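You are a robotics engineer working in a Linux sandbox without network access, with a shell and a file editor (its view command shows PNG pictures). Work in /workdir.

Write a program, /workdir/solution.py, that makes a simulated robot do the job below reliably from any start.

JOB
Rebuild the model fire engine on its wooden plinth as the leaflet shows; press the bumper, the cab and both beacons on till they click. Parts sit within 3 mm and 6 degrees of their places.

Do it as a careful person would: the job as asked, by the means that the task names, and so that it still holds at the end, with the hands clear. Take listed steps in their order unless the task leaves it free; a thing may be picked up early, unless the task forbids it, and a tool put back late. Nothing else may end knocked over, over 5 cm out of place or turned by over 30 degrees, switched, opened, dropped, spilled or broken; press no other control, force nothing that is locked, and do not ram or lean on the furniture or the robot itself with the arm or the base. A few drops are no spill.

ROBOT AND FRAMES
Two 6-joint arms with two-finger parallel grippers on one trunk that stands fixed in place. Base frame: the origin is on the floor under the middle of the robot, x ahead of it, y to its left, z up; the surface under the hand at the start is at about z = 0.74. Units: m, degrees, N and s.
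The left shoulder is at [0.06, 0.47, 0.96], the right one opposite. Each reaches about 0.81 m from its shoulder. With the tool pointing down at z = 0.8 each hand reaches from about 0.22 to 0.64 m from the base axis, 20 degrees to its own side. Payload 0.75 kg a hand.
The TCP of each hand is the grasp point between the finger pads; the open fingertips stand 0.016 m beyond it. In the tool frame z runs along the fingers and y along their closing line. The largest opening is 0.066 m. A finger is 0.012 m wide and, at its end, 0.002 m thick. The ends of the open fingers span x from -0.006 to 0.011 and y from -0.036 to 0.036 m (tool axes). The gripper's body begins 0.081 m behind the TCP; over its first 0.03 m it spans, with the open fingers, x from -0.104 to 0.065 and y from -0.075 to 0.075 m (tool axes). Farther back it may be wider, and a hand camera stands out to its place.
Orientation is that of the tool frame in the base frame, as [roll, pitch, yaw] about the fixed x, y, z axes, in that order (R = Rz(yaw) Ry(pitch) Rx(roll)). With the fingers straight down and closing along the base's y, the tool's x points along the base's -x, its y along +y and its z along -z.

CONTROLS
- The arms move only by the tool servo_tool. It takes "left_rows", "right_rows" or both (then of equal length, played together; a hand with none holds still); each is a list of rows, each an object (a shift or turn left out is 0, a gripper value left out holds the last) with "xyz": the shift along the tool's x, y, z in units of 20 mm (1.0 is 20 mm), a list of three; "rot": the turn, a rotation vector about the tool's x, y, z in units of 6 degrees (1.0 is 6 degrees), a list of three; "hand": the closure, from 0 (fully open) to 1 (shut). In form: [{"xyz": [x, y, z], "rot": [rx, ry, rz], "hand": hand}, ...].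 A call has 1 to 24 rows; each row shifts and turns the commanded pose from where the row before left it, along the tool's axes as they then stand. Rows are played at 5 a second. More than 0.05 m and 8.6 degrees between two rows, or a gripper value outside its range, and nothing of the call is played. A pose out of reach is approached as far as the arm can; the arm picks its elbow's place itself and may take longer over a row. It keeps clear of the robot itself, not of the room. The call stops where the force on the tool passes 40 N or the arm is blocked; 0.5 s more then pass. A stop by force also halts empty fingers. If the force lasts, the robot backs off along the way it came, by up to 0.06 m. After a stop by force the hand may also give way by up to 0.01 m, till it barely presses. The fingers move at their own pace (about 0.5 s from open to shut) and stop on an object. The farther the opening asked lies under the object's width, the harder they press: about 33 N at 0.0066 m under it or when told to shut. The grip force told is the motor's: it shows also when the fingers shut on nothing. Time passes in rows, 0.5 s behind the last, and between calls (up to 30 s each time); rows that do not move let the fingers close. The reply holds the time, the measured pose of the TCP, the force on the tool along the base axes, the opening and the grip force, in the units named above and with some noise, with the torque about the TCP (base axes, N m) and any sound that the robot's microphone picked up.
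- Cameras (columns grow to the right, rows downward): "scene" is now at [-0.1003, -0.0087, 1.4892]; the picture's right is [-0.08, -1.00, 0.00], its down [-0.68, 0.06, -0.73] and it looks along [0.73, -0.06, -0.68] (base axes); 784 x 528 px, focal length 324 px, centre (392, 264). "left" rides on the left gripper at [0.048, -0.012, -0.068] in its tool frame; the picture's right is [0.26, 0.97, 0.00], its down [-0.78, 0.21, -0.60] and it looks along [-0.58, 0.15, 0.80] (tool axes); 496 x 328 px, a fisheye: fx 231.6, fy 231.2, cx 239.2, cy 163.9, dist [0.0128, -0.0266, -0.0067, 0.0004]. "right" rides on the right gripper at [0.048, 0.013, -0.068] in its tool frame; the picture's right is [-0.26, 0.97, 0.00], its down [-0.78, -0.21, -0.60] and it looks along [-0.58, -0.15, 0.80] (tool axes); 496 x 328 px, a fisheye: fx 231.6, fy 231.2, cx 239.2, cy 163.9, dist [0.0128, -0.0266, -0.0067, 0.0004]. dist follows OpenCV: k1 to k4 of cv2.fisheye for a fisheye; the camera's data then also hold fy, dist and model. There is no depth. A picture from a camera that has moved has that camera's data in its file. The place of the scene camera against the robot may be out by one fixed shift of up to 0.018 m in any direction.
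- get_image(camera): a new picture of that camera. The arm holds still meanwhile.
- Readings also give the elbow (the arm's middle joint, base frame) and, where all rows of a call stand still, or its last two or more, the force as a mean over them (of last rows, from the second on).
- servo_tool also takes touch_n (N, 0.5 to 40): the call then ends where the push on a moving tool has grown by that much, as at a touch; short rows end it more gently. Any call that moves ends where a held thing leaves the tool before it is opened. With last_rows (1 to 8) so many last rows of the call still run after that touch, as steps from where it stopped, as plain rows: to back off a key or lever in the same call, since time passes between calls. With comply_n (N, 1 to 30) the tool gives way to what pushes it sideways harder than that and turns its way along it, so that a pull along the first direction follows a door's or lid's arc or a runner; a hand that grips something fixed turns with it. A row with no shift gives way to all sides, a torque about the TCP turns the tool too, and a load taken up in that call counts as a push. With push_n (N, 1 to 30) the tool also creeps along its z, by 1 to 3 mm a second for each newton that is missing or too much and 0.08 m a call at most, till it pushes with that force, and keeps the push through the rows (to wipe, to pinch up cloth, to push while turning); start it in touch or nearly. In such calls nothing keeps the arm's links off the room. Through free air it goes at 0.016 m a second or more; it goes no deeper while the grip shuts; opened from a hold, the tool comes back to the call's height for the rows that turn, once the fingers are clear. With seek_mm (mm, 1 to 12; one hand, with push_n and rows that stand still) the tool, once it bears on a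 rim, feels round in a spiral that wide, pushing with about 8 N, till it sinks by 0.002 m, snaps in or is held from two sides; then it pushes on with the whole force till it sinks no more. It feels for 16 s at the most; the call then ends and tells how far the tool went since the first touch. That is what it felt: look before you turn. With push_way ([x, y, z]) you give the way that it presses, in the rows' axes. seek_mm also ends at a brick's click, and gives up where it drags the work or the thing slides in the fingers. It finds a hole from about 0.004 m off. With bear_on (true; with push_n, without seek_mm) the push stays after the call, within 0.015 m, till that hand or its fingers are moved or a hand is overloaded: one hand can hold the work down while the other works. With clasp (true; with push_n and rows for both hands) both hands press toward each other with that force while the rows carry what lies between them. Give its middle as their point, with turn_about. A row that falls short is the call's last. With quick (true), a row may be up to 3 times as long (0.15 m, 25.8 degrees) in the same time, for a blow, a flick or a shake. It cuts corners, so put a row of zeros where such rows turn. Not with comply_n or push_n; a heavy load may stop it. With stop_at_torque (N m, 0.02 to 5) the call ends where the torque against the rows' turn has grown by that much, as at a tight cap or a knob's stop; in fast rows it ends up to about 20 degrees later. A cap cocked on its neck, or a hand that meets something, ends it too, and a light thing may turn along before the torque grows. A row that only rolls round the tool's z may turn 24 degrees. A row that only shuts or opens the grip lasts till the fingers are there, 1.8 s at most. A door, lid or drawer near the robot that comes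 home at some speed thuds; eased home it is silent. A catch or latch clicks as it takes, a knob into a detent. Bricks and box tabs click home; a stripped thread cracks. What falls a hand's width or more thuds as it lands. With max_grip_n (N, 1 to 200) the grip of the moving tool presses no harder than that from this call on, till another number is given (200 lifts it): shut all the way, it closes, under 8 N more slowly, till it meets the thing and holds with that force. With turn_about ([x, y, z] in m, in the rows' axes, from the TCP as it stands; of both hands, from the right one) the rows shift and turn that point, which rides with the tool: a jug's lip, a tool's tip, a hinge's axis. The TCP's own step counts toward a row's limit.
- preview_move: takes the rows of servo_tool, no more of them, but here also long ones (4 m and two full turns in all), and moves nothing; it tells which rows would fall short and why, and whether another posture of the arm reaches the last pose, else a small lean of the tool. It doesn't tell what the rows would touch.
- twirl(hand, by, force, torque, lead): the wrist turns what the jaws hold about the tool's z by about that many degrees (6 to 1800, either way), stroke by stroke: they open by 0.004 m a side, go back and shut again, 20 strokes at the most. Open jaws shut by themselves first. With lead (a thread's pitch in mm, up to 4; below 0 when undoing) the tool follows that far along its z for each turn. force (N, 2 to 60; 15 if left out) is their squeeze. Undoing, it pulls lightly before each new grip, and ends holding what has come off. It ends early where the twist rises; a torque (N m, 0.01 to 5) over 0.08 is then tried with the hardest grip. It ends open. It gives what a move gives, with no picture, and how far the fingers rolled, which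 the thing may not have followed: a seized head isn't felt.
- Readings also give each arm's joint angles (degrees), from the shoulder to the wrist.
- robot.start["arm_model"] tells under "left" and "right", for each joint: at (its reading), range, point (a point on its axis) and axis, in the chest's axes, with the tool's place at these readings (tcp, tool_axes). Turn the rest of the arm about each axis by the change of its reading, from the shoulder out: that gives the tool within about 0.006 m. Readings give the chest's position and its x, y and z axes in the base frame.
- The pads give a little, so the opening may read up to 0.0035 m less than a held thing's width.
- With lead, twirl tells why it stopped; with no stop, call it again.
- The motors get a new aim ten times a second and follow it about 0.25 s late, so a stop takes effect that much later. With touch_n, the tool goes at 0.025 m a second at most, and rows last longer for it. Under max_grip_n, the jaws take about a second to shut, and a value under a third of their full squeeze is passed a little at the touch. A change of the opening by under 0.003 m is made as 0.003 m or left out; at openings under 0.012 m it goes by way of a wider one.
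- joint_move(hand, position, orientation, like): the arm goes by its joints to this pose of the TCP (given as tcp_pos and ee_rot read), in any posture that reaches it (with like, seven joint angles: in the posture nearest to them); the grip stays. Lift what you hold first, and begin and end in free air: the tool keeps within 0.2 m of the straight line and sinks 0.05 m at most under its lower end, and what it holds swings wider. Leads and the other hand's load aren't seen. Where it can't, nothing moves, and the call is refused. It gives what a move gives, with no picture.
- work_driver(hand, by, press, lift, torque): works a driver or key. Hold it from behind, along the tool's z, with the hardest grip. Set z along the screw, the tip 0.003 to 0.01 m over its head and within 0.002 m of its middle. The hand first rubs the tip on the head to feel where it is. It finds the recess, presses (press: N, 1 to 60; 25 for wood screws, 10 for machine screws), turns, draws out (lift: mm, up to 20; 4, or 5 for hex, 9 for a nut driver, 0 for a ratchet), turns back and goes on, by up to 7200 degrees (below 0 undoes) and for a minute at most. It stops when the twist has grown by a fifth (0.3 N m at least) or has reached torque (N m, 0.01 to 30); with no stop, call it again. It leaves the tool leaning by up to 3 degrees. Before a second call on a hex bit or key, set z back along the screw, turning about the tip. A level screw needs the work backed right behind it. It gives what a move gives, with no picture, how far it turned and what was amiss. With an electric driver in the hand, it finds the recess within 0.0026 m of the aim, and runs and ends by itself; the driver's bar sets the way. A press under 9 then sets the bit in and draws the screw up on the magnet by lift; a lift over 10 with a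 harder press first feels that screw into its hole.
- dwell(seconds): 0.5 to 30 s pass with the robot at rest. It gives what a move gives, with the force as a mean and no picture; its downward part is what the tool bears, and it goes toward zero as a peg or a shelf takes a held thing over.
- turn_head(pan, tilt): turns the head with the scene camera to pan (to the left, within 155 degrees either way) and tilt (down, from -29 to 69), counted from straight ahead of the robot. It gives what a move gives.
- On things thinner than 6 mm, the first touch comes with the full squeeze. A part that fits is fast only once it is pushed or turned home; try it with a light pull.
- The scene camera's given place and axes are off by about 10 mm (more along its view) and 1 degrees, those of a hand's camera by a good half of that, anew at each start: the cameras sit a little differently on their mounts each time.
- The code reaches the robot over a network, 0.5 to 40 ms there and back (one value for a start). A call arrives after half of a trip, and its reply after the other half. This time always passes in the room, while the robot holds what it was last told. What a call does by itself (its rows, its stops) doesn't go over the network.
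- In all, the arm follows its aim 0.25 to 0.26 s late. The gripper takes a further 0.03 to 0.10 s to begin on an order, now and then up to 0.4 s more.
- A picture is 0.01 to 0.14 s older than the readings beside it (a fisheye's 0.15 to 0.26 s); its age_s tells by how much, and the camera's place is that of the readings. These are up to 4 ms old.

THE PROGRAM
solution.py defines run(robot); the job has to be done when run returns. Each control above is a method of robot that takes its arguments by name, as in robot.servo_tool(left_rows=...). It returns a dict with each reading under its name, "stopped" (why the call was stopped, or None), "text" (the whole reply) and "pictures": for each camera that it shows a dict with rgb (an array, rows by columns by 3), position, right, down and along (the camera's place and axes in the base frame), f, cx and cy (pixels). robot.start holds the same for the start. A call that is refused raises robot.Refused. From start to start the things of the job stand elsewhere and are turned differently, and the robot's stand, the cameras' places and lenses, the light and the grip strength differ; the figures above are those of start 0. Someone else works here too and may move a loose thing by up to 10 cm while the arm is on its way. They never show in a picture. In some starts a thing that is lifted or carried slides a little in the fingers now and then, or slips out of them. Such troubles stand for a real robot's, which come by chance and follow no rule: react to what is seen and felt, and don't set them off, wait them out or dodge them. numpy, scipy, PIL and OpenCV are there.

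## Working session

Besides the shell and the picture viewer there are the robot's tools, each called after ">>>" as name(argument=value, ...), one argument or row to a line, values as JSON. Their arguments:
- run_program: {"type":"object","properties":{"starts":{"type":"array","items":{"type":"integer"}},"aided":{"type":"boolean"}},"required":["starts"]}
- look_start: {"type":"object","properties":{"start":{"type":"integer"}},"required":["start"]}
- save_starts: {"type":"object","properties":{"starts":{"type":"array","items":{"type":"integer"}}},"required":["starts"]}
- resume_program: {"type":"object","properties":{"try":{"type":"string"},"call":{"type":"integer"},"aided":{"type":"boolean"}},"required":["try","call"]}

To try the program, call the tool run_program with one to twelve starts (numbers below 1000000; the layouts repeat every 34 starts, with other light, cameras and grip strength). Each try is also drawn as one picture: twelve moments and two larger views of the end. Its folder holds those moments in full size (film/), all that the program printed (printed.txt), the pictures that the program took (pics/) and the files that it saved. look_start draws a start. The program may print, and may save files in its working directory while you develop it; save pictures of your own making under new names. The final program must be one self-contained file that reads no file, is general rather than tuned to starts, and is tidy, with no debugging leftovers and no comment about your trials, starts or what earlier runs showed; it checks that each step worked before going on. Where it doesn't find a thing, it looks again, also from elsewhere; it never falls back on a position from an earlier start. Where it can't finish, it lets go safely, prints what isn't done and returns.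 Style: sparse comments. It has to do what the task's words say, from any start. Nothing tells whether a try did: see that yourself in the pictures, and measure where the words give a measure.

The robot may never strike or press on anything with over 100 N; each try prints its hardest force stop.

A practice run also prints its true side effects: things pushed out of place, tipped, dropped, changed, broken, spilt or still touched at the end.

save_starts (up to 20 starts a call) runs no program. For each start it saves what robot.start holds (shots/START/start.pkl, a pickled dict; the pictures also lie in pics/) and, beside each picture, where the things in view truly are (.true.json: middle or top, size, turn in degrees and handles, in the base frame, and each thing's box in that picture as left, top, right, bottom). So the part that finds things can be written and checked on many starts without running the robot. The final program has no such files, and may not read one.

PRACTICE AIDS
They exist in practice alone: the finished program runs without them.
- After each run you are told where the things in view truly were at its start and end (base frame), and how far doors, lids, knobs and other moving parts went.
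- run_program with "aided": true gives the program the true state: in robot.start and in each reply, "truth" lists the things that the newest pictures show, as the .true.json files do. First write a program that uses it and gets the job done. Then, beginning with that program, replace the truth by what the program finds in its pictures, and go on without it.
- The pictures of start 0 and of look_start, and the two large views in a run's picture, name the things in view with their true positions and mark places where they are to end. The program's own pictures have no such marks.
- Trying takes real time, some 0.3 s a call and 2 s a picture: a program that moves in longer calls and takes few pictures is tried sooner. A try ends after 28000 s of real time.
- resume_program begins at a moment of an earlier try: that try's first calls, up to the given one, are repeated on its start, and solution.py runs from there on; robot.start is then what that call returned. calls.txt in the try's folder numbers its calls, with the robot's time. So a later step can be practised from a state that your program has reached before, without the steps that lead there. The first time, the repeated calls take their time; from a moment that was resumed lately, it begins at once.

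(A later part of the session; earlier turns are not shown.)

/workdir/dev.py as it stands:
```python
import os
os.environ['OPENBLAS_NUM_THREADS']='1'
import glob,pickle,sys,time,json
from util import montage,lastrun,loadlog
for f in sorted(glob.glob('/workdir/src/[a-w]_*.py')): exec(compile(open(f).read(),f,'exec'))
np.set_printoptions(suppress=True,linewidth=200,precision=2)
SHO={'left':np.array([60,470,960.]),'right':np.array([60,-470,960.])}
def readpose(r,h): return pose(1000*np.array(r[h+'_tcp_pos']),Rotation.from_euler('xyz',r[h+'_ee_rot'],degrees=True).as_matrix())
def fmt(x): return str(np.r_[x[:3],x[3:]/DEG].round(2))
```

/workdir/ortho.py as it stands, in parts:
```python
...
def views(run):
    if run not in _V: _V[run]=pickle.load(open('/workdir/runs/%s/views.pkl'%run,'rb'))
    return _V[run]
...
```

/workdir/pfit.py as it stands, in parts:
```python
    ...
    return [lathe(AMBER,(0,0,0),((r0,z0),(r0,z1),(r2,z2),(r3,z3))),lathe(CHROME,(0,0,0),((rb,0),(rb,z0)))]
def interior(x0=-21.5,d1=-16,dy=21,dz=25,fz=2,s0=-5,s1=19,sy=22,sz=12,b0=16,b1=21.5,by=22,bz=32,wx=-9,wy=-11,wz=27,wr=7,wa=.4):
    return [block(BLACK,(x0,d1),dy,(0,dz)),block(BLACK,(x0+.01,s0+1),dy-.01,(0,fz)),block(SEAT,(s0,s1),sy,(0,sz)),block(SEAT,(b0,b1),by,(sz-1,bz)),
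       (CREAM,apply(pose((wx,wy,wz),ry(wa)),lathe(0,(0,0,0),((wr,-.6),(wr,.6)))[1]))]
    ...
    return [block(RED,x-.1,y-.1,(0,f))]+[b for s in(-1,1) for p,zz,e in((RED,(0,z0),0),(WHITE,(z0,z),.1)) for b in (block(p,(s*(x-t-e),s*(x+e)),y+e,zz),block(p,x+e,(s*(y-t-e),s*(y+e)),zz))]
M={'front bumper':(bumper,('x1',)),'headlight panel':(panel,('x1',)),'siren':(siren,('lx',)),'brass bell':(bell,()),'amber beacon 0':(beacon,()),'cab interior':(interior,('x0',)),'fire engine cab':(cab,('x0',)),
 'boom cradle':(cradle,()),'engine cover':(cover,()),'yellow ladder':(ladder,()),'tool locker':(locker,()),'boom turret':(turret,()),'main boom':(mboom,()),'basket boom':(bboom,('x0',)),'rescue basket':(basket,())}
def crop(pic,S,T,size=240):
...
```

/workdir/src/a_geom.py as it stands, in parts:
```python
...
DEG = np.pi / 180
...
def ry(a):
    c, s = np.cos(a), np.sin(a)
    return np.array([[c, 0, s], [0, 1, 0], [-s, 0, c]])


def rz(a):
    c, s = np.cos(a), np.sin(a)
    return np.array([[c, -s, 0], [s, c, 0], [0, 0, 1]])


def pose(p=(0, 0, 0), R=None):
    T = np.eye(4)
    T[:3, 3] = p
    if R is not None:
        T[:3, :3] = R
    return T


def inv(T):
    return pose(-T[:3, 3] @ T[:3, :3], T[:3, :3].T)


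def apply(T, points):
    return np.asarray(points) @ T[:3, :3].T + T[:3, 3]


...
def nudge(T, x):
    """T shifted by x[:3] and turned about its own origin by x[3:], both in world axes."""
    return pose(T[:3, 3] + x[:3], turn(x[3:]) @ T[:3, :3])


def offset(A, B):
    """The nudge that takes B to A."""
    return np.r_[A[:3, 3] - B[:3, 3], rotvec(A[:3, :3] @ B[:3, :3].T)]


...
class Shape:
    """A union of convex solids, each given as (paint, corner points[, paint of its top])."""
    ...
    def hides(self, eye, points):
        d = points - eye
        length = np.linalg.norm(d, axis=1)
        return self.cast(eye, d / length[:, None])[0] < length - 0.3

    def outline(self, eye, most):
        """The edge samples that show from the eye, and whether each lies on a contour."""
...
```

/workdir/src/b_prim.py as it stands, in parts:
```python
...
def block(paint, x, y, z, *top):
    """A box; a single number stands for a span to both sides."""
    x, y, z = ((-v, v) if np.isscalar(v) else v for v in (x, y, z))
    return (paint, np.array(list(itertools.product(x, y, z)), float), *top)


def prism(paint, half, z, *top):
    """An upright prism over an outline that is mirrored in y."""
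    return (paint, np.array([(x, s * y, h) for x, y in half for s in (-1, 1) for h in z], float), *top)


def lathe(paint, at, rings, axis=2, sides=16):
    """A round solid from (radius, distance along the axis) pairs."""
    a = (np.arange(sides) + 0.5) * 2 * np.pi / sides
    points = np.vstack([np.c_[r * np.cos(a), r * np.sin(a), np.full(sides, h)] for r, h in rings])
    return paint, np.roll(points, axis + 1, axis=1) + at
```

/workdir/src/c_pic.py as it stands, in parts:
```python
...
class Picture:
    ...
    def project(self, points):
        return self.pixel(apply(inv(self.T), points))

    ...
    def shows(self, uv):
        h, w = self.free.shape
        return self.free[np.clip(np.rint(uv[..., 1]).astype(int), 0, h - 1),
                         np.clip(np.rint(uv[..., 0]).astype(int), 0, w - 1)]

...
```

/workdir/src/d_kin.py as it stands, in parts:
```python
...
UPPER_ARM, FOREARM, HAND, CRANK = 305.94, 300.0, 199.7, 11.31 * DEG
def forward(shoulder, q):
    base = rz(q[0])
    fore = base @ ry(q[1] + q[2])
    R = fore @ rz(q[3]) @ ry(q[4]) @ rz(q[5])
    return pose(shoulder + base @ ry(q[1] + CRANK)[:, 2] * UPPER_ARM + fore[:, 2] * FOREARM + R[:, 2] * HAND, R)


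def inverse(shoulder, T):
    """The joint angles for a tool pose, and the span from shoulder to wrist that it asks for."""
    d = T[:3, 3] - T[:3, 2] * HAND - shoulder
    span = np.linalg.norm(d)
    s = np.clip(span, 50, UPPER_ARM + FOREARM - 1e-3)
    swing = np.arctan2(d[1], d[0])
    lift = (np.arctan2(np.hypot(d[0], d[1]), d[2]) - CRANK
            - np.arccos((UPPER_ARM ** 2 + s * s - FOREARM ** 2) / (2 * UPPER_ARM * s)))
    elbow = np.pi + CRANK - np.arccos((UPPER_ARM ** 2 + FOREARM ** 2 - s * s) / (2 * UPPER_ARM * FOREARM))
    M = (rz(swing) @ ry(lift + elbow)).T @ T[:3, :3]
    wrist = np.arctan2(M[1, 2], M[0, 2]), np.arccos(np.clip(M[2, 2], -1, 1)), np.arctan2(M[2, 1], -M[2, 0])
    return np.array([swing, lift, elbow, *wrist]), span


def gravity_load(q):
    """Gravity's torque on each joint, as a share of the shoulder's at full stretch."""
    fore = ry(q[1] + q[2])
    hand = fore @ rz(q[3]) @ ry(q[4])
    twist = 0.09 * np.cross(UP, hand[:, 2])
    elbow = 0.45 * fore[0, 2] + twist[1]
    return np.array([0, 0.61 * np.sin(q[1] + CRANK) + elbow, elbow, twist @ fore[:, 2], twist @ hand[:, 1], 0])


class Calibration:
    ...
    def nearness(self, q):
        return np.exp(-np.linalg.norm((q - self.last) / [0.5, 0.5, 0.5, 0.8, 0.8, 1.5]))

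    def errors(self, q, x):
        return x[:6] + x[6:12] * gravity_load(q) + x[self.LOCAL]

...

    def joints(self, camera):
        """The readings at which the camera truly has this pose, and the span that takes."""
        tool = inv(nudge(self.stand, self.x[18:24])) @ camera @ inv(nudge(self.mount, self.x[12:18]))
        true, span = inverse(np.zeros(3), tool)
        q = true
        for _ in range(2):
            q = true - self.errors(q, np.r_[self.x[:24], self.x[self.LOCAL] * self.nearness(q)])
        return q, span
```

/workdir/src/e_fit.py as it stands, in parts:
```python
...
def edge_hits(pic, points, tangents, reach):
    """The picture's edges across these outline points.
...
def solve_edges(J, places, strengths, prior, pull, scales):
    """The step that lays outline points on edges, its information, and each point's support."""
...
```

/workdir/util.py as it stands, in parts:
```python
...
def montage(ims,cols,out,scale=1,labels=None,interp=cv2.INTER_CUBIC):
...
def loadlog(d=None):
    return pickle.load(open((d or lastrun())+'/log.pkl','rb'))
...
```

```bash
cd /workdir; cat > t1.py <<'E'
from dev import *
L=loadlog('runs/011_start2'); R=[e for e in L if e['tag']=='ramp']
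for e in R[8:26]:
    T=forward(SHO['left'],e['q']); C=forward(SHO['left'],e['cmd'])
    print(e['t'],(e['q']/DEG).round(2),e['J'],((e['q']-e['cmd'])/DEG).round(2),(T-C)[:3,3].round(1))
print([ (e['tag'],((e['q']-a['q'])/DEG).round(2).tolist()) for a,e in zip(L,L[1:]) if e['tag']=='rest'][:14])
E
python3 t1.py; grep -n "" runs/011_start2/printed.txt | head -5 | cut -c1-600
```

```text
14.1 [-39.79  42.74  50.01   0.31  88.04   0.7 ] [39.8, 42.8, 0.0, 49.9, -0.3, 88.1, -0.7] [-0.21  0.63  0.38 -0.   -0.18  0.12] [-2.1 -0.9 -8. ]
14.9 [-39.72  42.77  50.64   0.31  87.79   0.67] [39.7, 42.9, 0.0, 50.5, -0.3, 87.8, -0.8] [-0.17  0.56  0.95 -0.04 -0.47  0.07] [ -2.8   0.1 -10.3]
15.6 [-39.68  42.74  50.69   0.32  87.76   0.81] [39.6, 42.9, 0.0, 50.5, -0.3, 87.8, -0.9] [-0.15  0.44  0.95 -0.07 -0.53  0.18] [-2.5 -0.  -9.2]
16.5 [-39.51  42.77  50.69   0.23  88.13   0.98] [39.5, 42.8, 0.0, 50.6, -0.3, 88.1, -1.0] [-0.    0.39  0.9  -0.19 -0.2   0.32] [-2.7  1.3 -8.3]
17.2 [-39.51  42.81  50.62   0.23  88.16   0.98] [39.5, 42.9, 0.0, 50.6, -0.3, 88.1, -1.0] [-0.03  0.34  0.77 -0.23 -0.2   0.29] [-2.5  0.7 -7.2]
18.0 [-39.5   43.12  50.4    0.34  88.67   0.99] [39.5, 43.2, 0.0, 50.3, -0.4, 88.7, -1.0] [-0.05  0.55  0.49 -0.15  0.27  0.27] [-3.1  1.3 -7.7]
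18.7 [-39.52  43.13  50.69   0.33  88.18   0.97] [39.5, 43.3, 0.0, 50.5, -0.4, 88.3, -1.0] [-0.08  0.47  0.72 -0.19 -0.25  0.22] [-2.6  0.2 -8.2]
19.4 [-39.51  43.11  50.95   0.33  87.94   0.97] [39.5, 43.3, 0.0, 50.7, -0.4, 88.1, -1.0] [-0.11  0.37  0.93 -0.23 -0.53  0.19] [-2.6 -0.2 -8.3]
20.1 [-39.54  43.31  50.74   0.55  88.65   0.94] [39.5, 43.4, 0.0, 50.6, -0.5, 88.7, -1.0] [-0.16  0.48  0.66 -0.05  0.14  0.13] [-3.7  0.8 -7.8]
20.8 [-39.54  43.33  50.69   0.55  88.66   0.95] [39.5, 43.4, 0.0, 50.5, -0.5, 88.7, -1.0] [-0.18  0.41  0.57 -0.08  0.12  0.11] [-3.5  0.3 -6.7]
21.5 [-39.51  43.32  50.73   0.55  88.54   0.98] [39.5, 43.5, 0.0, 50.5, -0.5, 88.6, -1.0] [-0.18  0.31  0.54 -0.12 -0.04  0.1 ] [-3.  -0.3 -5.7]
22.2 [-39.41  43.35  51.43   0.55  88.01   1.07] [39.4, 43.5, 0.0, 51.2, -0.5, 88.1, -1.1] [-0.11  0.25  1.19 -0.15 -0.6   0.17] [-3.   0.5 -8.5]
22.9 [-39.44  43.54  51.22   0.67  88.73   1.05] [39.4, 43.6, 0.0, 51.2, -0.6, 88.7, -1.1] [-0.15  0.35  0.93 -0.07  0.08  0.12] [-4.3  1.3 -7.9]
23.6 [-39.41  43.49  51.3    0.66  88.6    1.08] [39.4, 43.6, 0.0, 51.1, -0.6, 88.7, -1.1] [-0.15  0.2   0.95 -0.11 -0.08  0.11] [-3.9  0.9 -6.7]
24.3 [-39.4   43.56  51.21   0.67  88.62   1.08] [39.4, 43.7, 0.0, 51.1, -0.6, 88.7, -1.1] [-0.17  0.18  0.81 -0.14 -0.09  0.09] [-3.6  0.2 -5.8]
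25.0 [-39.4   43.55  51.49   0.67  88.35   1.08] [39.4, 43.7, 0.0, 51.3, -0.7, 88.4, -1.1] [-0.19  0.09  1.03 -0.17 -0.4   0.06] [-3.6 -0.2 -6.1]
25.8 [-39.41  43.72  51.57   0.78  88.7    1.07] [39.4, 43.9, 0.0, 51.3, -0.7, 88.8, -1.1] [-0.23  0.17  1.05 -0.1  -0.09  0.02] [-4.6  0.6 -6.9]
26.4 [-39.41  43.77  51.5    0.77  88.62   1.07] [39.4, 43.9, 0.0, 51.3, -0.7, 88.7, -1.1] [-0.25  0.12  0.93 -0.14 -0.2  -0.01] [-4.1 -0.3 -5.8]
[('rest', [-0.02, 0.04, 0.37, 0.0, -0.22, -0.02]), ('rest', [0.03, 0.05, -0.15, -0.1, 0.1, 0.03]), ('rest', [-0.02, 0.08, 0.25, 0.0, -0.04, -0.02]), ('rest', [0.01, 0.01, 0.35, 0.0, -0.26, 0.0]), ('rest', [-0.04, 0.02, 0.22, -0.0, -0.14, -0.04]), ('rest', [-0.03, 0.02, 0.19, 0.01, -0.11, 0.07]), ('rest', [-0.0, -0.0, 0.51, 0.0, -0.41, -0.01]), ('rest', [0.02, 0.06, -0.07, -0.09, 0.11, 0.02]), ('rest', [-0.02, 0.01, 0.05, 0.0, 0.04, -0.02]), ('rest', [-0.01, -0.05, 0.09, -0.01, -0.24, -0.01]), ('rest', [-0.02, -0.07, 0.22, -0.0, -0.14, -0.02]), ('rest', [-0.03, -0.05, 0.33, -0.0, -0.17, -0.03]), ('rest', [0.04, 0.07, 0.13, -0.08, 0.0, 0.04]), ('rest', [0.03, 0.0, 0.1, 0.01, -0.1, 0.03])]
1:time: 1.8
2:left_tcp_pos: [0.2999, 0.4493, 0.997]
3:left_ee_rot: [180.0, -0.9, 179.8]
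4:left_force: [9.0, -1.3, 3.0]
5:left_wrist_torque: [-0.05, 0.37, 0.04]
```

```bash
cd /workdir; df -h . | tail -1; ls runs/007_start17/pics | head -5; head -12 runs/007_start17/calls.txt | cut -c1-200; python3 - <<'E'
from dev import *
L=loadlog('runs/007_start17'); P=[(e['tag'],c,p) for e in L for c,p in e['pictures'].items()]
fs=sorted(glob.glob('runs/007_start17/pics/*.png')); print(len(fs),len(P))
im=cv2.imread(fs[5])[:,:,::-1]; print([i for i,(_,_,p) in enumerate(P) if p['rgb'].shape==im.shape and (p['rgb']==im).all()],fs[5])
print(open(fs[5][:-4]+'.json').read()[:600]); print({k:v for k,v in P[5][2].items() if k!='rgb'})
print(L[3].keys()); print([e['text'] for e in L if 'time' in e][3])
s=pickle.load(open('shots/0/start.pkl','rb')); print(s.keys()); print(s['arm_model']['left'])
E
cat > t2.py <<'E'
from ortho import *
# easel in calibrated hand pictures
out=[]
for run in ('007_start17','007_start23','008_start2','008_start8','008_start9'):
    best=[]
    for v in views(run):
        if not v['share']: continue
        p=Picture(v['data']); p.T=v['T']; c=np.array([[190,y,-8] for y in(-220,180)]+[[240,y,100] for y in (-220,180)],float)
        for k in (0,1):
            ok=p.shows(p.project(c[[k,k+2]])).all() and (apply(inv(p.T),c[[k,k+2]])[:,2]>50).all()
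            if ok: best.append((np.linalg.norm(c[k]-p.T[:3,3]),k,v['i'],p))
    for k in (0,1):
        b=sorted([x for x in best if x[1]==k],key=lambda x:x[0])
        if b:
            p=b[len(b)//3][3]; im=np.ascontiguousarray(p.rgb.astype(np.uint8))
            for y in (-220,-200,200,220):
                for u in p.project(np.array([[190+s*np.sin(.44),y,-8+s*np.cos(.44)] for s in np.arange(0,300,10.)])): cv2.circle(im,tuple(np.rint(u).astype(int).tolist()),1,(255,0,255) if abs(y)==200 else (0,0,255),-1)
            for u in p.project(np.array([[190,y,-8] for y in np.arange(-200,201,10.)])): cv2.circle(im,tuple(np.rint(u).astype(int).tolist()),1,(255,0,255),-1)
            out.append((im,run))
montage([o[0] for o in out],4,'v/a.png',labels=[o[1] for o in out])
E
python3 t2.py
```

```text
/dev/vda        252G  2.0G   80G   3% /
000_left.json
000_left.png
000_right.json
000_right.png
000_scene.json
1 1.8 s servo_tool
2 3.1 s servo_tool
3 3.1 s get_image
4 3.2 s get_image
5 3.2 s get_image
6 7.8 s servo_tool
7 7.8 s get_image
8 11.5 s servo_tool
9 11.6 s get_image
10 14.5 s servo_tool
11 14.5 s get_image
12 17.6 s servo_tool
132 132
[5] runs/007_start17/pics/005_right.png
{"position": [0.255, -0.4369, 1.0678], "right": [0.2537, 0.9673, 0.0034], "down": [0.7776, -0.206, 0.594], "along": [0.5753, -0.1482, -0.8044], "f": 231.6, "cx": 239.2, "cy": 163.9, "fy": 231.2, "dist": [0.0128, -0.0266, -0.0067, 0.0004], "model": "fisheye", "age_s": 0.203}
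{'position': array([ 0.26, -0.44,  1.07]), 'right': array([0.25, 0.97, 0.  ]), 'down': array([ 0.78, -0.21,  0.59]), 'along': array([ 0.58, -0.15, -0.8 ]), 'f': 231.6, 'cx': 239.2, 'cy': 163.9, 'fy': 231.2, 'dist': array([ 0.01, -0.03, -0.01,  0.  ]), 'model': 'fisheye', 'age_s': 0.203}
dict_keys(['stopped', 'text', 'taken', 'truth', 'pictures', 'tag', 'cmd'])
time: 7.8
left_tcp_pos: [0.5173, 0.074, 0.8435]
left_ee_rot: [-179.8, -14.6, -71.2]
left_force: [-11.1, 8.8, 1.8]
left_wrist_torque: [0.3, 0.16, -0.1]
left_gripper_width: 0.066
left_grasp_force: 0.1
left_joint angles: [38.4, 50.5, 0.0, 52.6, 8.5, 64.6, 144.4]
left_elbow: [0.2711, 0.3031, 1.1051]
right_tcp_pos: [0.3018, -0.4488, 0.9991]
right_ee_rot: [179.8, -0.2, -179.8]
right_force: [7.3, 1.4, 2.8]
right_wrist_torque: [-0.02, 0.21, -0.06]
right_gripper_width: 0.066
right_grasp_force: 0.0
right_joint angles: [4.9, -20.6, 0.0, 122.8, 0.2, 78.1, 4.7]
right_elbow: [0.01, -0.474, 1.2621]
left joints allow a turn about the tool's z of: [320.0, -30.0]
chest position: [-0.0, -0.0001, 0.9598]
chest axes: [[1.0, 0.0, 0.0], [0.0, 1.0, 0.0], [0.0, 0.0, 1.0]]
head pan, tilt: [-9.8, 51.5]
dict_keys(['stopped', 'text', 'time', 'left_tcp_pos', 'left_ee_rot', 'left_force', 'left_wrist_torque', 'left_gripper_width', 'left_grasp_force', 'left_joint angles', 'left_elbow', 'right_tcp_pos', 'right_ee_rot', 'right_force', 'right_wrist_torque', 'right_gripper_width', 'right_grasp_force', 'right_joint angles', 'right_elbow', 'chest position', 'chest axes', 'head pan, tilt', 'pictures', 'arm_model'])
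{'at': [53.47, 23.95, 0.01, 72.11, -0.01, 85.0, 53.18], 'range': [[-175.0, 175.0], [-104.0, 70.0], [0.0, 0.0], [2.0, 178.0], [-175.0, 175.0], [-105.0, 126.0], [-175.0, 175.0]], 'point': [[0.06, 0.47, -0.048], [0.06, 0.47, 0.0], [0.06, 0.47, 0.0], [0.1649, 0.3284, 0.25], [0.2833, 0.1686, 0.2289], [0.3425, 0.0887, 0.2183], [0.3413, 0.0902, 0.1136]], 'axis': [[0.0, 0.0, -1.0], [0.8035, 0.5952, 0.0], [0.0, 0.0, 0.0], [0.8035, 0.5952, 0.0], [-0.5919, 0.7991, 0.1056], [0.8035, 0.5952, 0.0001], [0.0109, -0.0149, 0.9998]], 'slides': [False, False, False, False, False, False, False], 'tcp': [0.3404, 0.0917, 0.0186], 'tool_axes': [[-0.9999, 0.0043, 0.0102], [0.0044, 0.9999, 0.0149], [-0.0101, 0.0149, -0.9998]]}
```

View /workdir/v/a.png

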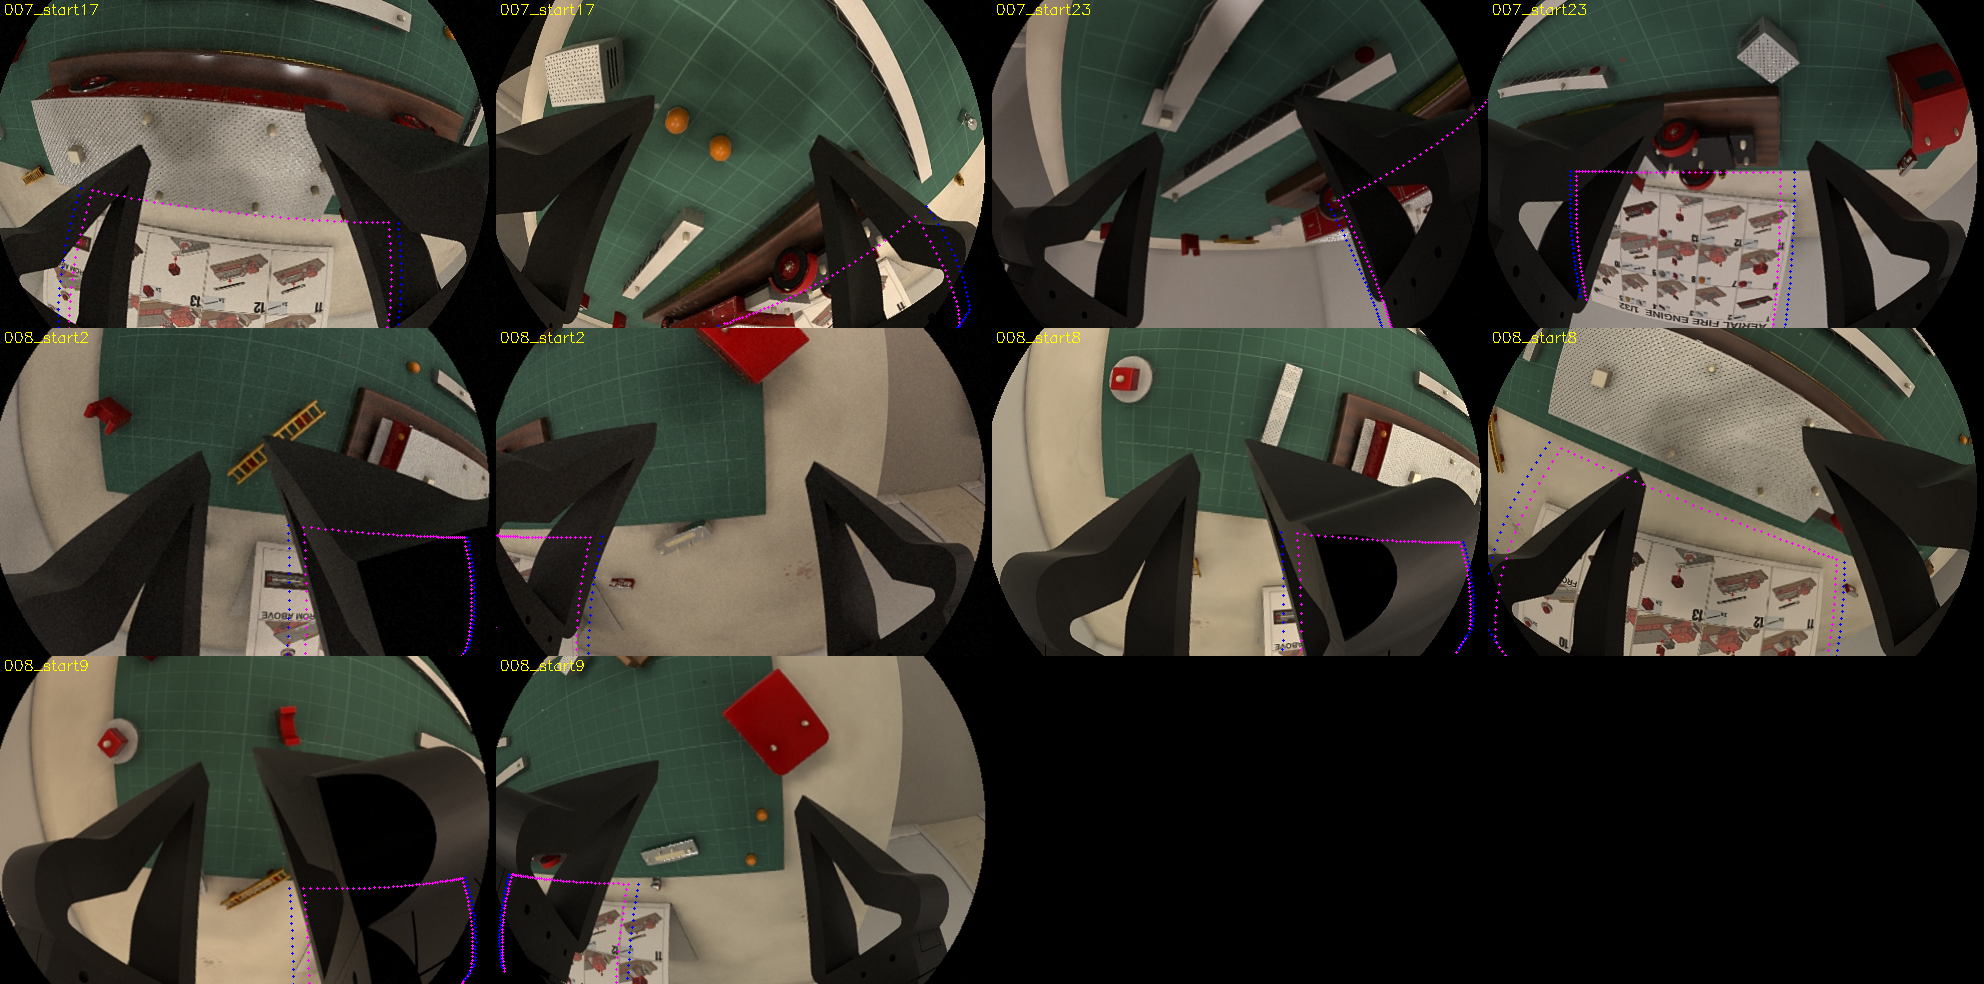

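```bash
cd /workdir; mkdir -p old; mv src/x*.py old/
cat > src/b_qkit.py <<'E'


def pin(x, y, z, r=2.5, h=7.3):
    return lathe(CREAM, (x, y, z), ((r, 0), (r, h - 2.3), (r - 1.2, h)), sides=12)


def peg(x, y, z, half, h):
    return block(CREAM, (x - half, x + half), (y - half, y + half), (z - 1, z + h))


def sides(*solids):
    """These solids and their mirror images in y."""
    return [(paint, points * [1, s, 1], *top) for paint, points, *top in solids for s in (1, -1)]


def ends(*solids):
    """These solids and their mirror images in x."""
    return [(paint, points * [s, 1, 1], *top) for paint, points, *top in solids for s in (1, -1)]


def chassis_solids():
    plinth = np.vstack([block(WOOD, 196, 55.3, (0, 16.3))[1], block(WOOD, 193.8, 53.1, (16.3, 18.4))[1]])
    mudguard = np.array([(-106 + 20.4 * np.cos(a), y, 36 + 20.4 * np.sin(a))
                         for a in np.linspace(0.1, np.pi - 0.1, 12) for y in (30.3, 39)])
    pins = [(-163.5, 14, 31), (-118.2, 12, 36), (-82, 16, 36), (-57, 9, 48.2), (-26, 9, 64), (8, 28, 64), (72, 28, 64)]
    return [(WOOD, plinth), block(RED, (-40.3, 171), 38.8, (35.5, 64), GREY), block(GREY, (-72, -39), 28, (32, 48.2)),
            block(BLACK, (-150, -71), 28, (32, 36)), block(BLACK, (-172.5, -152.5), 24, (27, 31)),
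            block(GREY, (170, 182.4), 36.5, (34, 36)), peg(130.2, 0, 64, 4.65, 7.8),
            *sides((RED, mudguard), lathe(BLACK, (128, 0, 36), ((17.5, 28), (17.5, 39.4)), 1, 24),
                   lathe(BLACK, (-106, 0, 36), ((17.5, 30.4), (17.5, 39.1)), 1, 24), *(pin(*p) for p in pins))]


def bumper_solids():
    return [prism(CHROME, ((-11.1, 0.01), (-8.3, 38.1), (11.5, 38.1)), (0, 10.9)),
            block(CREAM, (-5.6, 0.9), 21, (10, 11.1)), peg(0.7, -30.2, 10.9, 1.8, 5.7),
            *(pin(x, y, 10.9, 2.1, 6.4) for x, y in ((6.3, 9.1), (6.3, -9.1), (0.8, 30.2)))]


def panel_solids():
    return [block(RED, 4.1, 19.7, (0, 19.7), CHROME), block(CHROME, (-4.4, -3), 5, (3.9, 16.4)),
            *sides(block(CHROME, (-4.6, -3), (6.9, 19.5), (8.2, 15.6)))]


def siren_solids():
    return [block(CHROME, (-5.2, 6.4), 5.8, (0, 7.3)), lathe(RED, (0, 0, 13.3), ((4, -7.5), (5, -6)), 0),
            lathe(CHROME, (0, 0, 13.3), ((5.8, -6.1), (5.8, 0), (3.3, 6.1), (1, 7.6)), 0)]


def bell_solids():
    return [lathe(BRASS, (0, 0, 0), rings) for rings in (((6.4, 0), (6.4, 1.9), (5.4, 4.3)),
            ((5.4, 3.3), (5.4, 9.8), (4, 13.4)), ((1.5, 12.4), (1.5, 16.7)))]


def interior_solids():
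    wheel = apply(pose((-10.7, -11.1, 26.2), ry(0.8)), lathe(CREAM, (0, 0, 0), ((6.2, -0.6), (6.2, 0.6)))[1])
    return [block(BLACK, (-21.5, -16.2), 20.6, (0, 24.4)), block(BLACK, (-21.4, -4), 20.5, (0, 3.9)),
            block(SEAT, (-5.1, 18.2), 21.8, (0, 12.5)), block(SEAT, (15.2, 21.1), 21.6, (11.5, 33.6)), (CREAM, wheel)]


def cab_solids():
    def ring(front, z):
        half = [(front + 8 - 8 * np.cos(a), 20.7 + 8 * np.sin(a)) for a in np.linspace(0, np.pi / 2, 4)]
        return [(x, s * y, z) for x, y in half + [(36.6, 28.7)] for s in (1, -1)]

    screen = np.array([(x + d, y, z) for x, z in ((-37.1, 28), (-34.4, 50)) for d in (-0.1, 1) for y in (-21, 21)])
    return [(RED, np.array(ring(-37.5, 0) + ring(-37.5, 24.7) + ring(-34, 53.7))), (GLASS, screen),
            block(GLASS, (-27.5, -4.7), 28.8, (28, 50)), block(GLASS, (1.1, 24.5), 28.8, (28, 50)),
            block(GLASS, (35, 36.7), 17.5, (32.4, 46.9)), *sides(pin(-9.8, 16.1, 53.7, 2.3, 6.7))]


def beacon_solids():
    return [lathe(AMBER, (0, 0, 0), ((5.6, 3.5), (5.6, 10.3), (4.5, 12.6), (2.7, 13.9))),
            lathe(CHROME, (0, 0, 0), ((5.9, 0), (5.9, 3.5)))]


def cradle_solids():
    return [block(RED, 5.9, 15.8, (0, 25.6)), *sides(block(RED, 5.9, (8.7, 15.8), (0, 37.9)))]


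def cover_solids():
    return [block(GREY, 12.9, 16, (0, 25.9))] + [block(BLACK, 8.9, 16.1, (z - 0.8, z + 0.8)) for z in (8.5, 14.2, 19.9)]


def ladder_solids():
    return [*sides(block(YELLOW, 51.8, (5.4, 7.5), (8.8, 14))), *ends(block(RED, (26.5, 37.5), 6.5, (0, 7.3))),
            *(block(YELLOW, (8.1 * k - 0.8, 8.1 * k + 0.8), 5.9, (10.3, 11.9)) for k in range(-6, 7))]


def locker_solids():
    return [block(GREY, 45.1, 7.9, (0, 13.8)), *ends(block(BLACK, (19.6, 24.8), 8, (7.5, 10.8)))]


def turret_solids():
    return [lathe(GREY, (0, 0, 0), ((24, 0), (24, 7.3)), sides=32), block(RED, 10.6, 10.6, (6, 25.6)),
            pin(0, 0, 25.6, 3.1, 7.6)]


def main_boom_solids():
    return [block(WHITE, 97.2, 7.9, (0, 13.7)), lathe(RED, (85.3, 0, 6.5), ((5.6, -8.3), (5.6, 8.3)), 1),
            block(BLACK, (-59.3, 67.2), 8, (1.3, 12.6)), pin(-85.3, 0, 13.7), pin(42.7, 0, 13.7)]


def basket_boom_solids():
    return [block(WHITE, (-114, 84.7), 6.9, (0, 11.8)), block(WHITE, (84, 114.8), 10.9, (0, 2.8)),
            peg(100.9, 0, 2.8, 3.2, 6.8), lathe(BLACK, (-106.2, 0, 5.8), ((5.2, -7.3), (5.2, 7.3)), 1),
            block(BLACK, (-88, 74.8), 7, (1.5, 10.7))]


def basket_solids():
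    walls = [block(RED, 11.8, 17.9, (0, 9))]
    for paint, z in ((RED, (0, 24.5)), (WHITE, (24.5, 26))):
        walls += ends(block(paint, (10.1, 11.9), 18, z)) + sides(block(paint, 11.9, (16.2, 18), z))
    return walls


ROUND = 24
PAD = np.array([3.9, 0, 13.5])


class Kind:
    """A sort of part. Each grip is (closing axis, width, points where the fingertips may meet)."""

    def __init__(self, name, solids, grips, symmetry=1, entry=7.3, press=None):
        self.name, self.shape, self.entry, self.press = name, Shape(solids), entry, press
        self.spins = np.array([pose(R=rz(2 * np.pi * k / symmetry)) for k in range(symmetry)])
        self.round = symmetry == ROUND
        grasps = []
        for rank, (axis, width, at) in enumerate((a, w, p) for a, w, points in grips for p in points):
            y, x = np.eye(3)["xyz".index(axis)], np.eye(3)[0 if axis == "y" else 1]
            for angle in np.arange(0, 360, 7.5) * DEG:
                R = np.stack([x, y, np.cross(x, y)], 1) @ ry(angle)
                for flipped in (R, R @ rz(np.pi)):
                    grasps.append((pose(np.array(at) - flipped @ PAD, flipped), width, rank))
        self.grasps, self.widths, self.ranks = (np.array(column) for column in zip(*grasps))


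CHASSIS = Kind("chassis", chassis_solids(), [("y", 110, [(0, 0, 10)])])
BEACON = Kind("beacon", beacon_solids(), [("y", 11.4, [(0, 0, 6.5), (0, 0, 8.5)])], ROUND, 6.7, (0, 0, 13.9))

# What goes where, in the leaflet's order: name, kind, the thing that carries it, its seat on that.
STEPS = [
    ("bumper", Kind("bumper", bumper_solids(), [("x", 22.6, [(0.2, 0, 9), (0.2, 0, 10.5)])], press=(-3, 0, 11)),
     "chassis", (-163.5, 0, 31)),
    ("headlight panel", Kind("panel", panel_solids(), [("y", 39.4, [(0, 0, 13)]), ("x", 8.4, [(0, 0, 13)])], entry=6.4),
     "bumper", (6.3, 0, 10.9)),
    ("siren", Kind("siren", siren_solids(), [("y", 11.6, [(-1, 0, 12), (-2.5, 0, 14)]), ("x", 14.5, [(0, 0, 11)])],
                   entry=5.7), "bumper", (0.1, -30.2, 10.9)),
    ("bell", Kind("bell", bell_solids(), [("y", 11, [(0, 0, 6.5), (0, 0, 8.5)])], ROUND, 6.4),
     "bumper", (0.8, 30.2, 10.9)),
    ("interior", Kind("interior", interior_solids(), [("x", 42.6, [(0, 0, 20)]), ("y", 43.2, [(18, 0, 25)])]),
     "chassis", (-118.2, 0, 36)),
    ("cab", Kind("cab", cab_solids(), [("y", 57.4, [(5, 0, 40), (5, 0, 46)])], press=(10, 0, 53.7)),
     "chassis", (-112.5, 0, 36)),
    ("left beacon", BEACON, "cab", (-9.8, -16.1, 53.7)),
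    ("right beacon", BEACON, "cab", (-9.8, 16.1, 53.7)),
    ("cradle", Kind("cradle", cradle_solids(), [("y", 31.6, [(0, 0, 24), (0, 0, 31)]), ("x", 11.8, [(0, 0, 18)])], 2),
     "chassis", (-26, 0, 64)),
    ("engine cover", Kind("cover", cover_solids(), [("y", 32, [(0, 0, 17), (0, 0, 22)]), ("x", 25.8, [(0, 0, 17)])], 2),
     "chassis", (-57, 0, 48.2)),
    ("ladder", Kind("ladder", ladder_solids(), [("y", 15, [(0, 0, 9), (15, 0, 9), (-15, 0, 9)])], 2),
     "chassis", (40, 28, 64)),
    ("locker", Kind("locker", locker_solids(), [("y", 15.8, [(0, 0, 7.5), (12, 0, 9), (-12, 0, 9)])], 2),
     "chassis", (40, -28, 64)),
    ("turret", Kind("turret", turret_solids(), [("y", 21.2, [(0, 0, 16), (0, 0, 20)])], 4, 7.8),
     "chassis", (130.2, 0, 64)),
    ("main boom", Kind("main boom", main_boom_solids(), [("y", 15.8, [(0, 0, 7), (20, 0, 8), (-20, 0, 8)])], entry=12.3),
     "chassis", (44.9, 0, 89.6)),
    ("basket boom", Kind("basket boom", basket_boom_solids(), [("y", 13.8, [(-20, 0, 6.5), (0, 0, 7.5), (-40, 0, 7.5)])]),
     "main boom", (20.9, 0, 13.7)),
    ("basket", Kind("basket", basket_solids(), [("y", 36, [(0, 0, 15), (0, 0, 20)]), ("x", 23.8, [(0, 0, 17)])], 2, 6.8),
     "basket boom", (100.9, 0, 2.8)),
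]

# The gripper in its tool frame; a finger's y counts outward from its pad.
FINGER = Shape([
    (BLACK, np.array([(x, y, 16) for x in (-1.1, 8.9) for y in (0, 1.7)]
                     + [(x, y, -36) for x in (-19.6, 18.9) for y in (5, 25)])),
    (BLACK, np.array([(x, y, z) for x, z in ((18.9, -36), (31, -45), (36, -54), (36, -75), (-33, -75), (-19.6, -36))
                      for y in (5 - 0.09 * (z + 36), 27)]))])
BODY = Shape([block(BLACK, (-104, 65), 75, (-111, -81)), block(BLACK, (35, 63), 27, (-85, -57)),
              block(BLACK, (-104, 40), 40, (-230, -110))], 6)


def finger_poses(tool, opening):
    return [tool @ pose((0, s * opening / 2, 0), np.diag([1, s, 1])) for s in (1, -1)]
E
python3 - <<'E'
import re
s=open('/workdir/src/d_kin.py').read()
old=s[s.index('def inverse('):s.index('def gravity_load')]
new='''def inverse(shoulder, T):
    """The joint angles for one or more tool poses, and the span from shoulder to wrist that they ask for."""
    d = T[..., :3, 3] - T[..., :3, 2] * HAND - shoulder
    span = np.linalg.norm(d, axis=-1)
    s = np.clip(span, 50, UPPER_ARM + FOREARM - 1e-3)
    swing = np.arctan2(d[..., 1], d[..., 0])
    lift = (np.arctan2(np.hypot(d[..., 0], d[..., 1]), d[..., 2]) - CRANK
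            - np.arccos((UPPER_ARM ** 2 + s * s - FOREARM ** 2) / (2 * UPPER_ARM * s)))
    elbow = np.pi + CRANK - np.arccos((UPPER_ARM ** 2 + FOREARM ** 2 - s * s) / (2 * UPPER_ARM * FOREARM))
    fore = Rotation.from_euler("ZY", np.stack([swing, lift + elbow], -1)).as_matrix()
    M = np.swapaxes(fore, -1, -2) @ T[..., :3, :3]
    wrist = (np.arctan2(M[..., 1, 2], M[..., 0, 2]), np.arccos(np.clip(M[..., 2, 2], -1, 1)),
             np.arctan2(M[..., 2, 1], -M[..., 2, 0]))
    return np.stack([swing, lift, elbow, *wrist], -1), span


'''
s=s.replace(old,new)
old=s[s.index('    def joints(self, camera)'):]
new='''    def true_joints(self, camera):
        tool = inv(nudge(self.stand, self.x[18:24])) @ camera @ inv(nudge(self.mount, self.x[12:18]))
        return inverse(np.zeros(3), tool)

    def joints(self, camera):
        """The readings at which the camera truly has this pose."""
        q = true = self.true_joints(camera)[0]
        for _ in range(2):
            q = true - self.errors(q, np.r_[self.x[:24], self.x[self.LOCAL] * self.nearness(q)])
        return q
'''
s=s.replace(old,new)
open('/workdir/src/d_kin.py','w').write(s)
E
cat >> src/e_fit.py <<'E'


def fit_shape(shape, T, views, prior, reaches=(4, 3, 2), anchor=None, most=260):
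    """The pose near T at which the shape's outline lies on the pictures' edges.

    Each view is (picture, the shape's place on the thing that is fitted, what may hide it). The prior
    holds the pose to the anchor. Gives the pose, its information and the share of the outline that is met.
    """
    anchor = T if anchor is None else anchor
    info, share = np.zeros((6, 6)), 0.0
    for reach in reaches:
        rows = []
        for pic, place, screens in views:
            at, eye = T @ place, pic.T[:3, 3]
            edges = shape.outline(apply(np.linalg.inv(at), eye), most)[0]
            edges = edges[pic.shows(pic.project(apply(at, edges[:, :3])))]
            for screen, S in screens:
                edges = edges[~screen.hides(apply(inv(S), eye), apply(inv(S) @ at, edges[:, :3]))]
            if len(edges) >= 4:
                points = apply(at, edges[:, :3])
                _, slope, places, strengths = edge_hits(pic, points, edges[:, 3:6] @ at[:3, :3].T, reach)
                rows.append((np.c_[slope, np.cross(points - T[:3, 3], slope)], places, strengths))
        if not rows:
            break
        J, places, strengths = (np.vstack(column) for column in zip(*rows))
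        step, info, support = solve_edges(J, places, strengths, prior, offset(anchor, T),
                                          np.geomspace(0.6 * reach, max(0.6, 0.25 * reach), 5))
        T, share = nudge(T, step), float(support.mean())
    return T, info, share
E
python3 - <<'E'
import time;t=time.time()
from dev import *
print(time.time()-t, [(s[0],len(s[1].shape.edges),len(s[1].grasps)) for s in STEPS])
q=np.array([.3,.5,1,.2,1,.4]); T=forward(SHO['left'],q); print(inverse(SHO['left'],T),inverse(SHO['left'],np.array([T,T]))[0])
t=time.time(); [inverse(SHO['left'],T) for _ in range(1000)]; print(time.time()-t)
E
```

```text
1.399806022644043 [('bumper', 912, 192), ('headlight panel', 410, 192), ('siren', 592, 288), ('bell', 480, 192), ('interior', 965, 192), ('cab', 1888, 192), ('left beacon', 448, 192), ('right beacon', 448, 192), ('cradle', 556, 288), ('engine cover', 576, 288), ('ladder', 1664, 288), ('locker', 552, 288), ('turret', 880, 192), ('main boom', 1784, 288), ('basket boom', 1882, 288), ('basket', 1072, 288)]
(array([0.3, 0.5, 1. , 0.2, 1. , 0.4]), np.float64(557.8049135484738)) [[0.3 0.5 1.  0.2 1.  0.4]
 [0.3 0.5 1.  0.2 1.  0.4]]
0.06298112869262695
```

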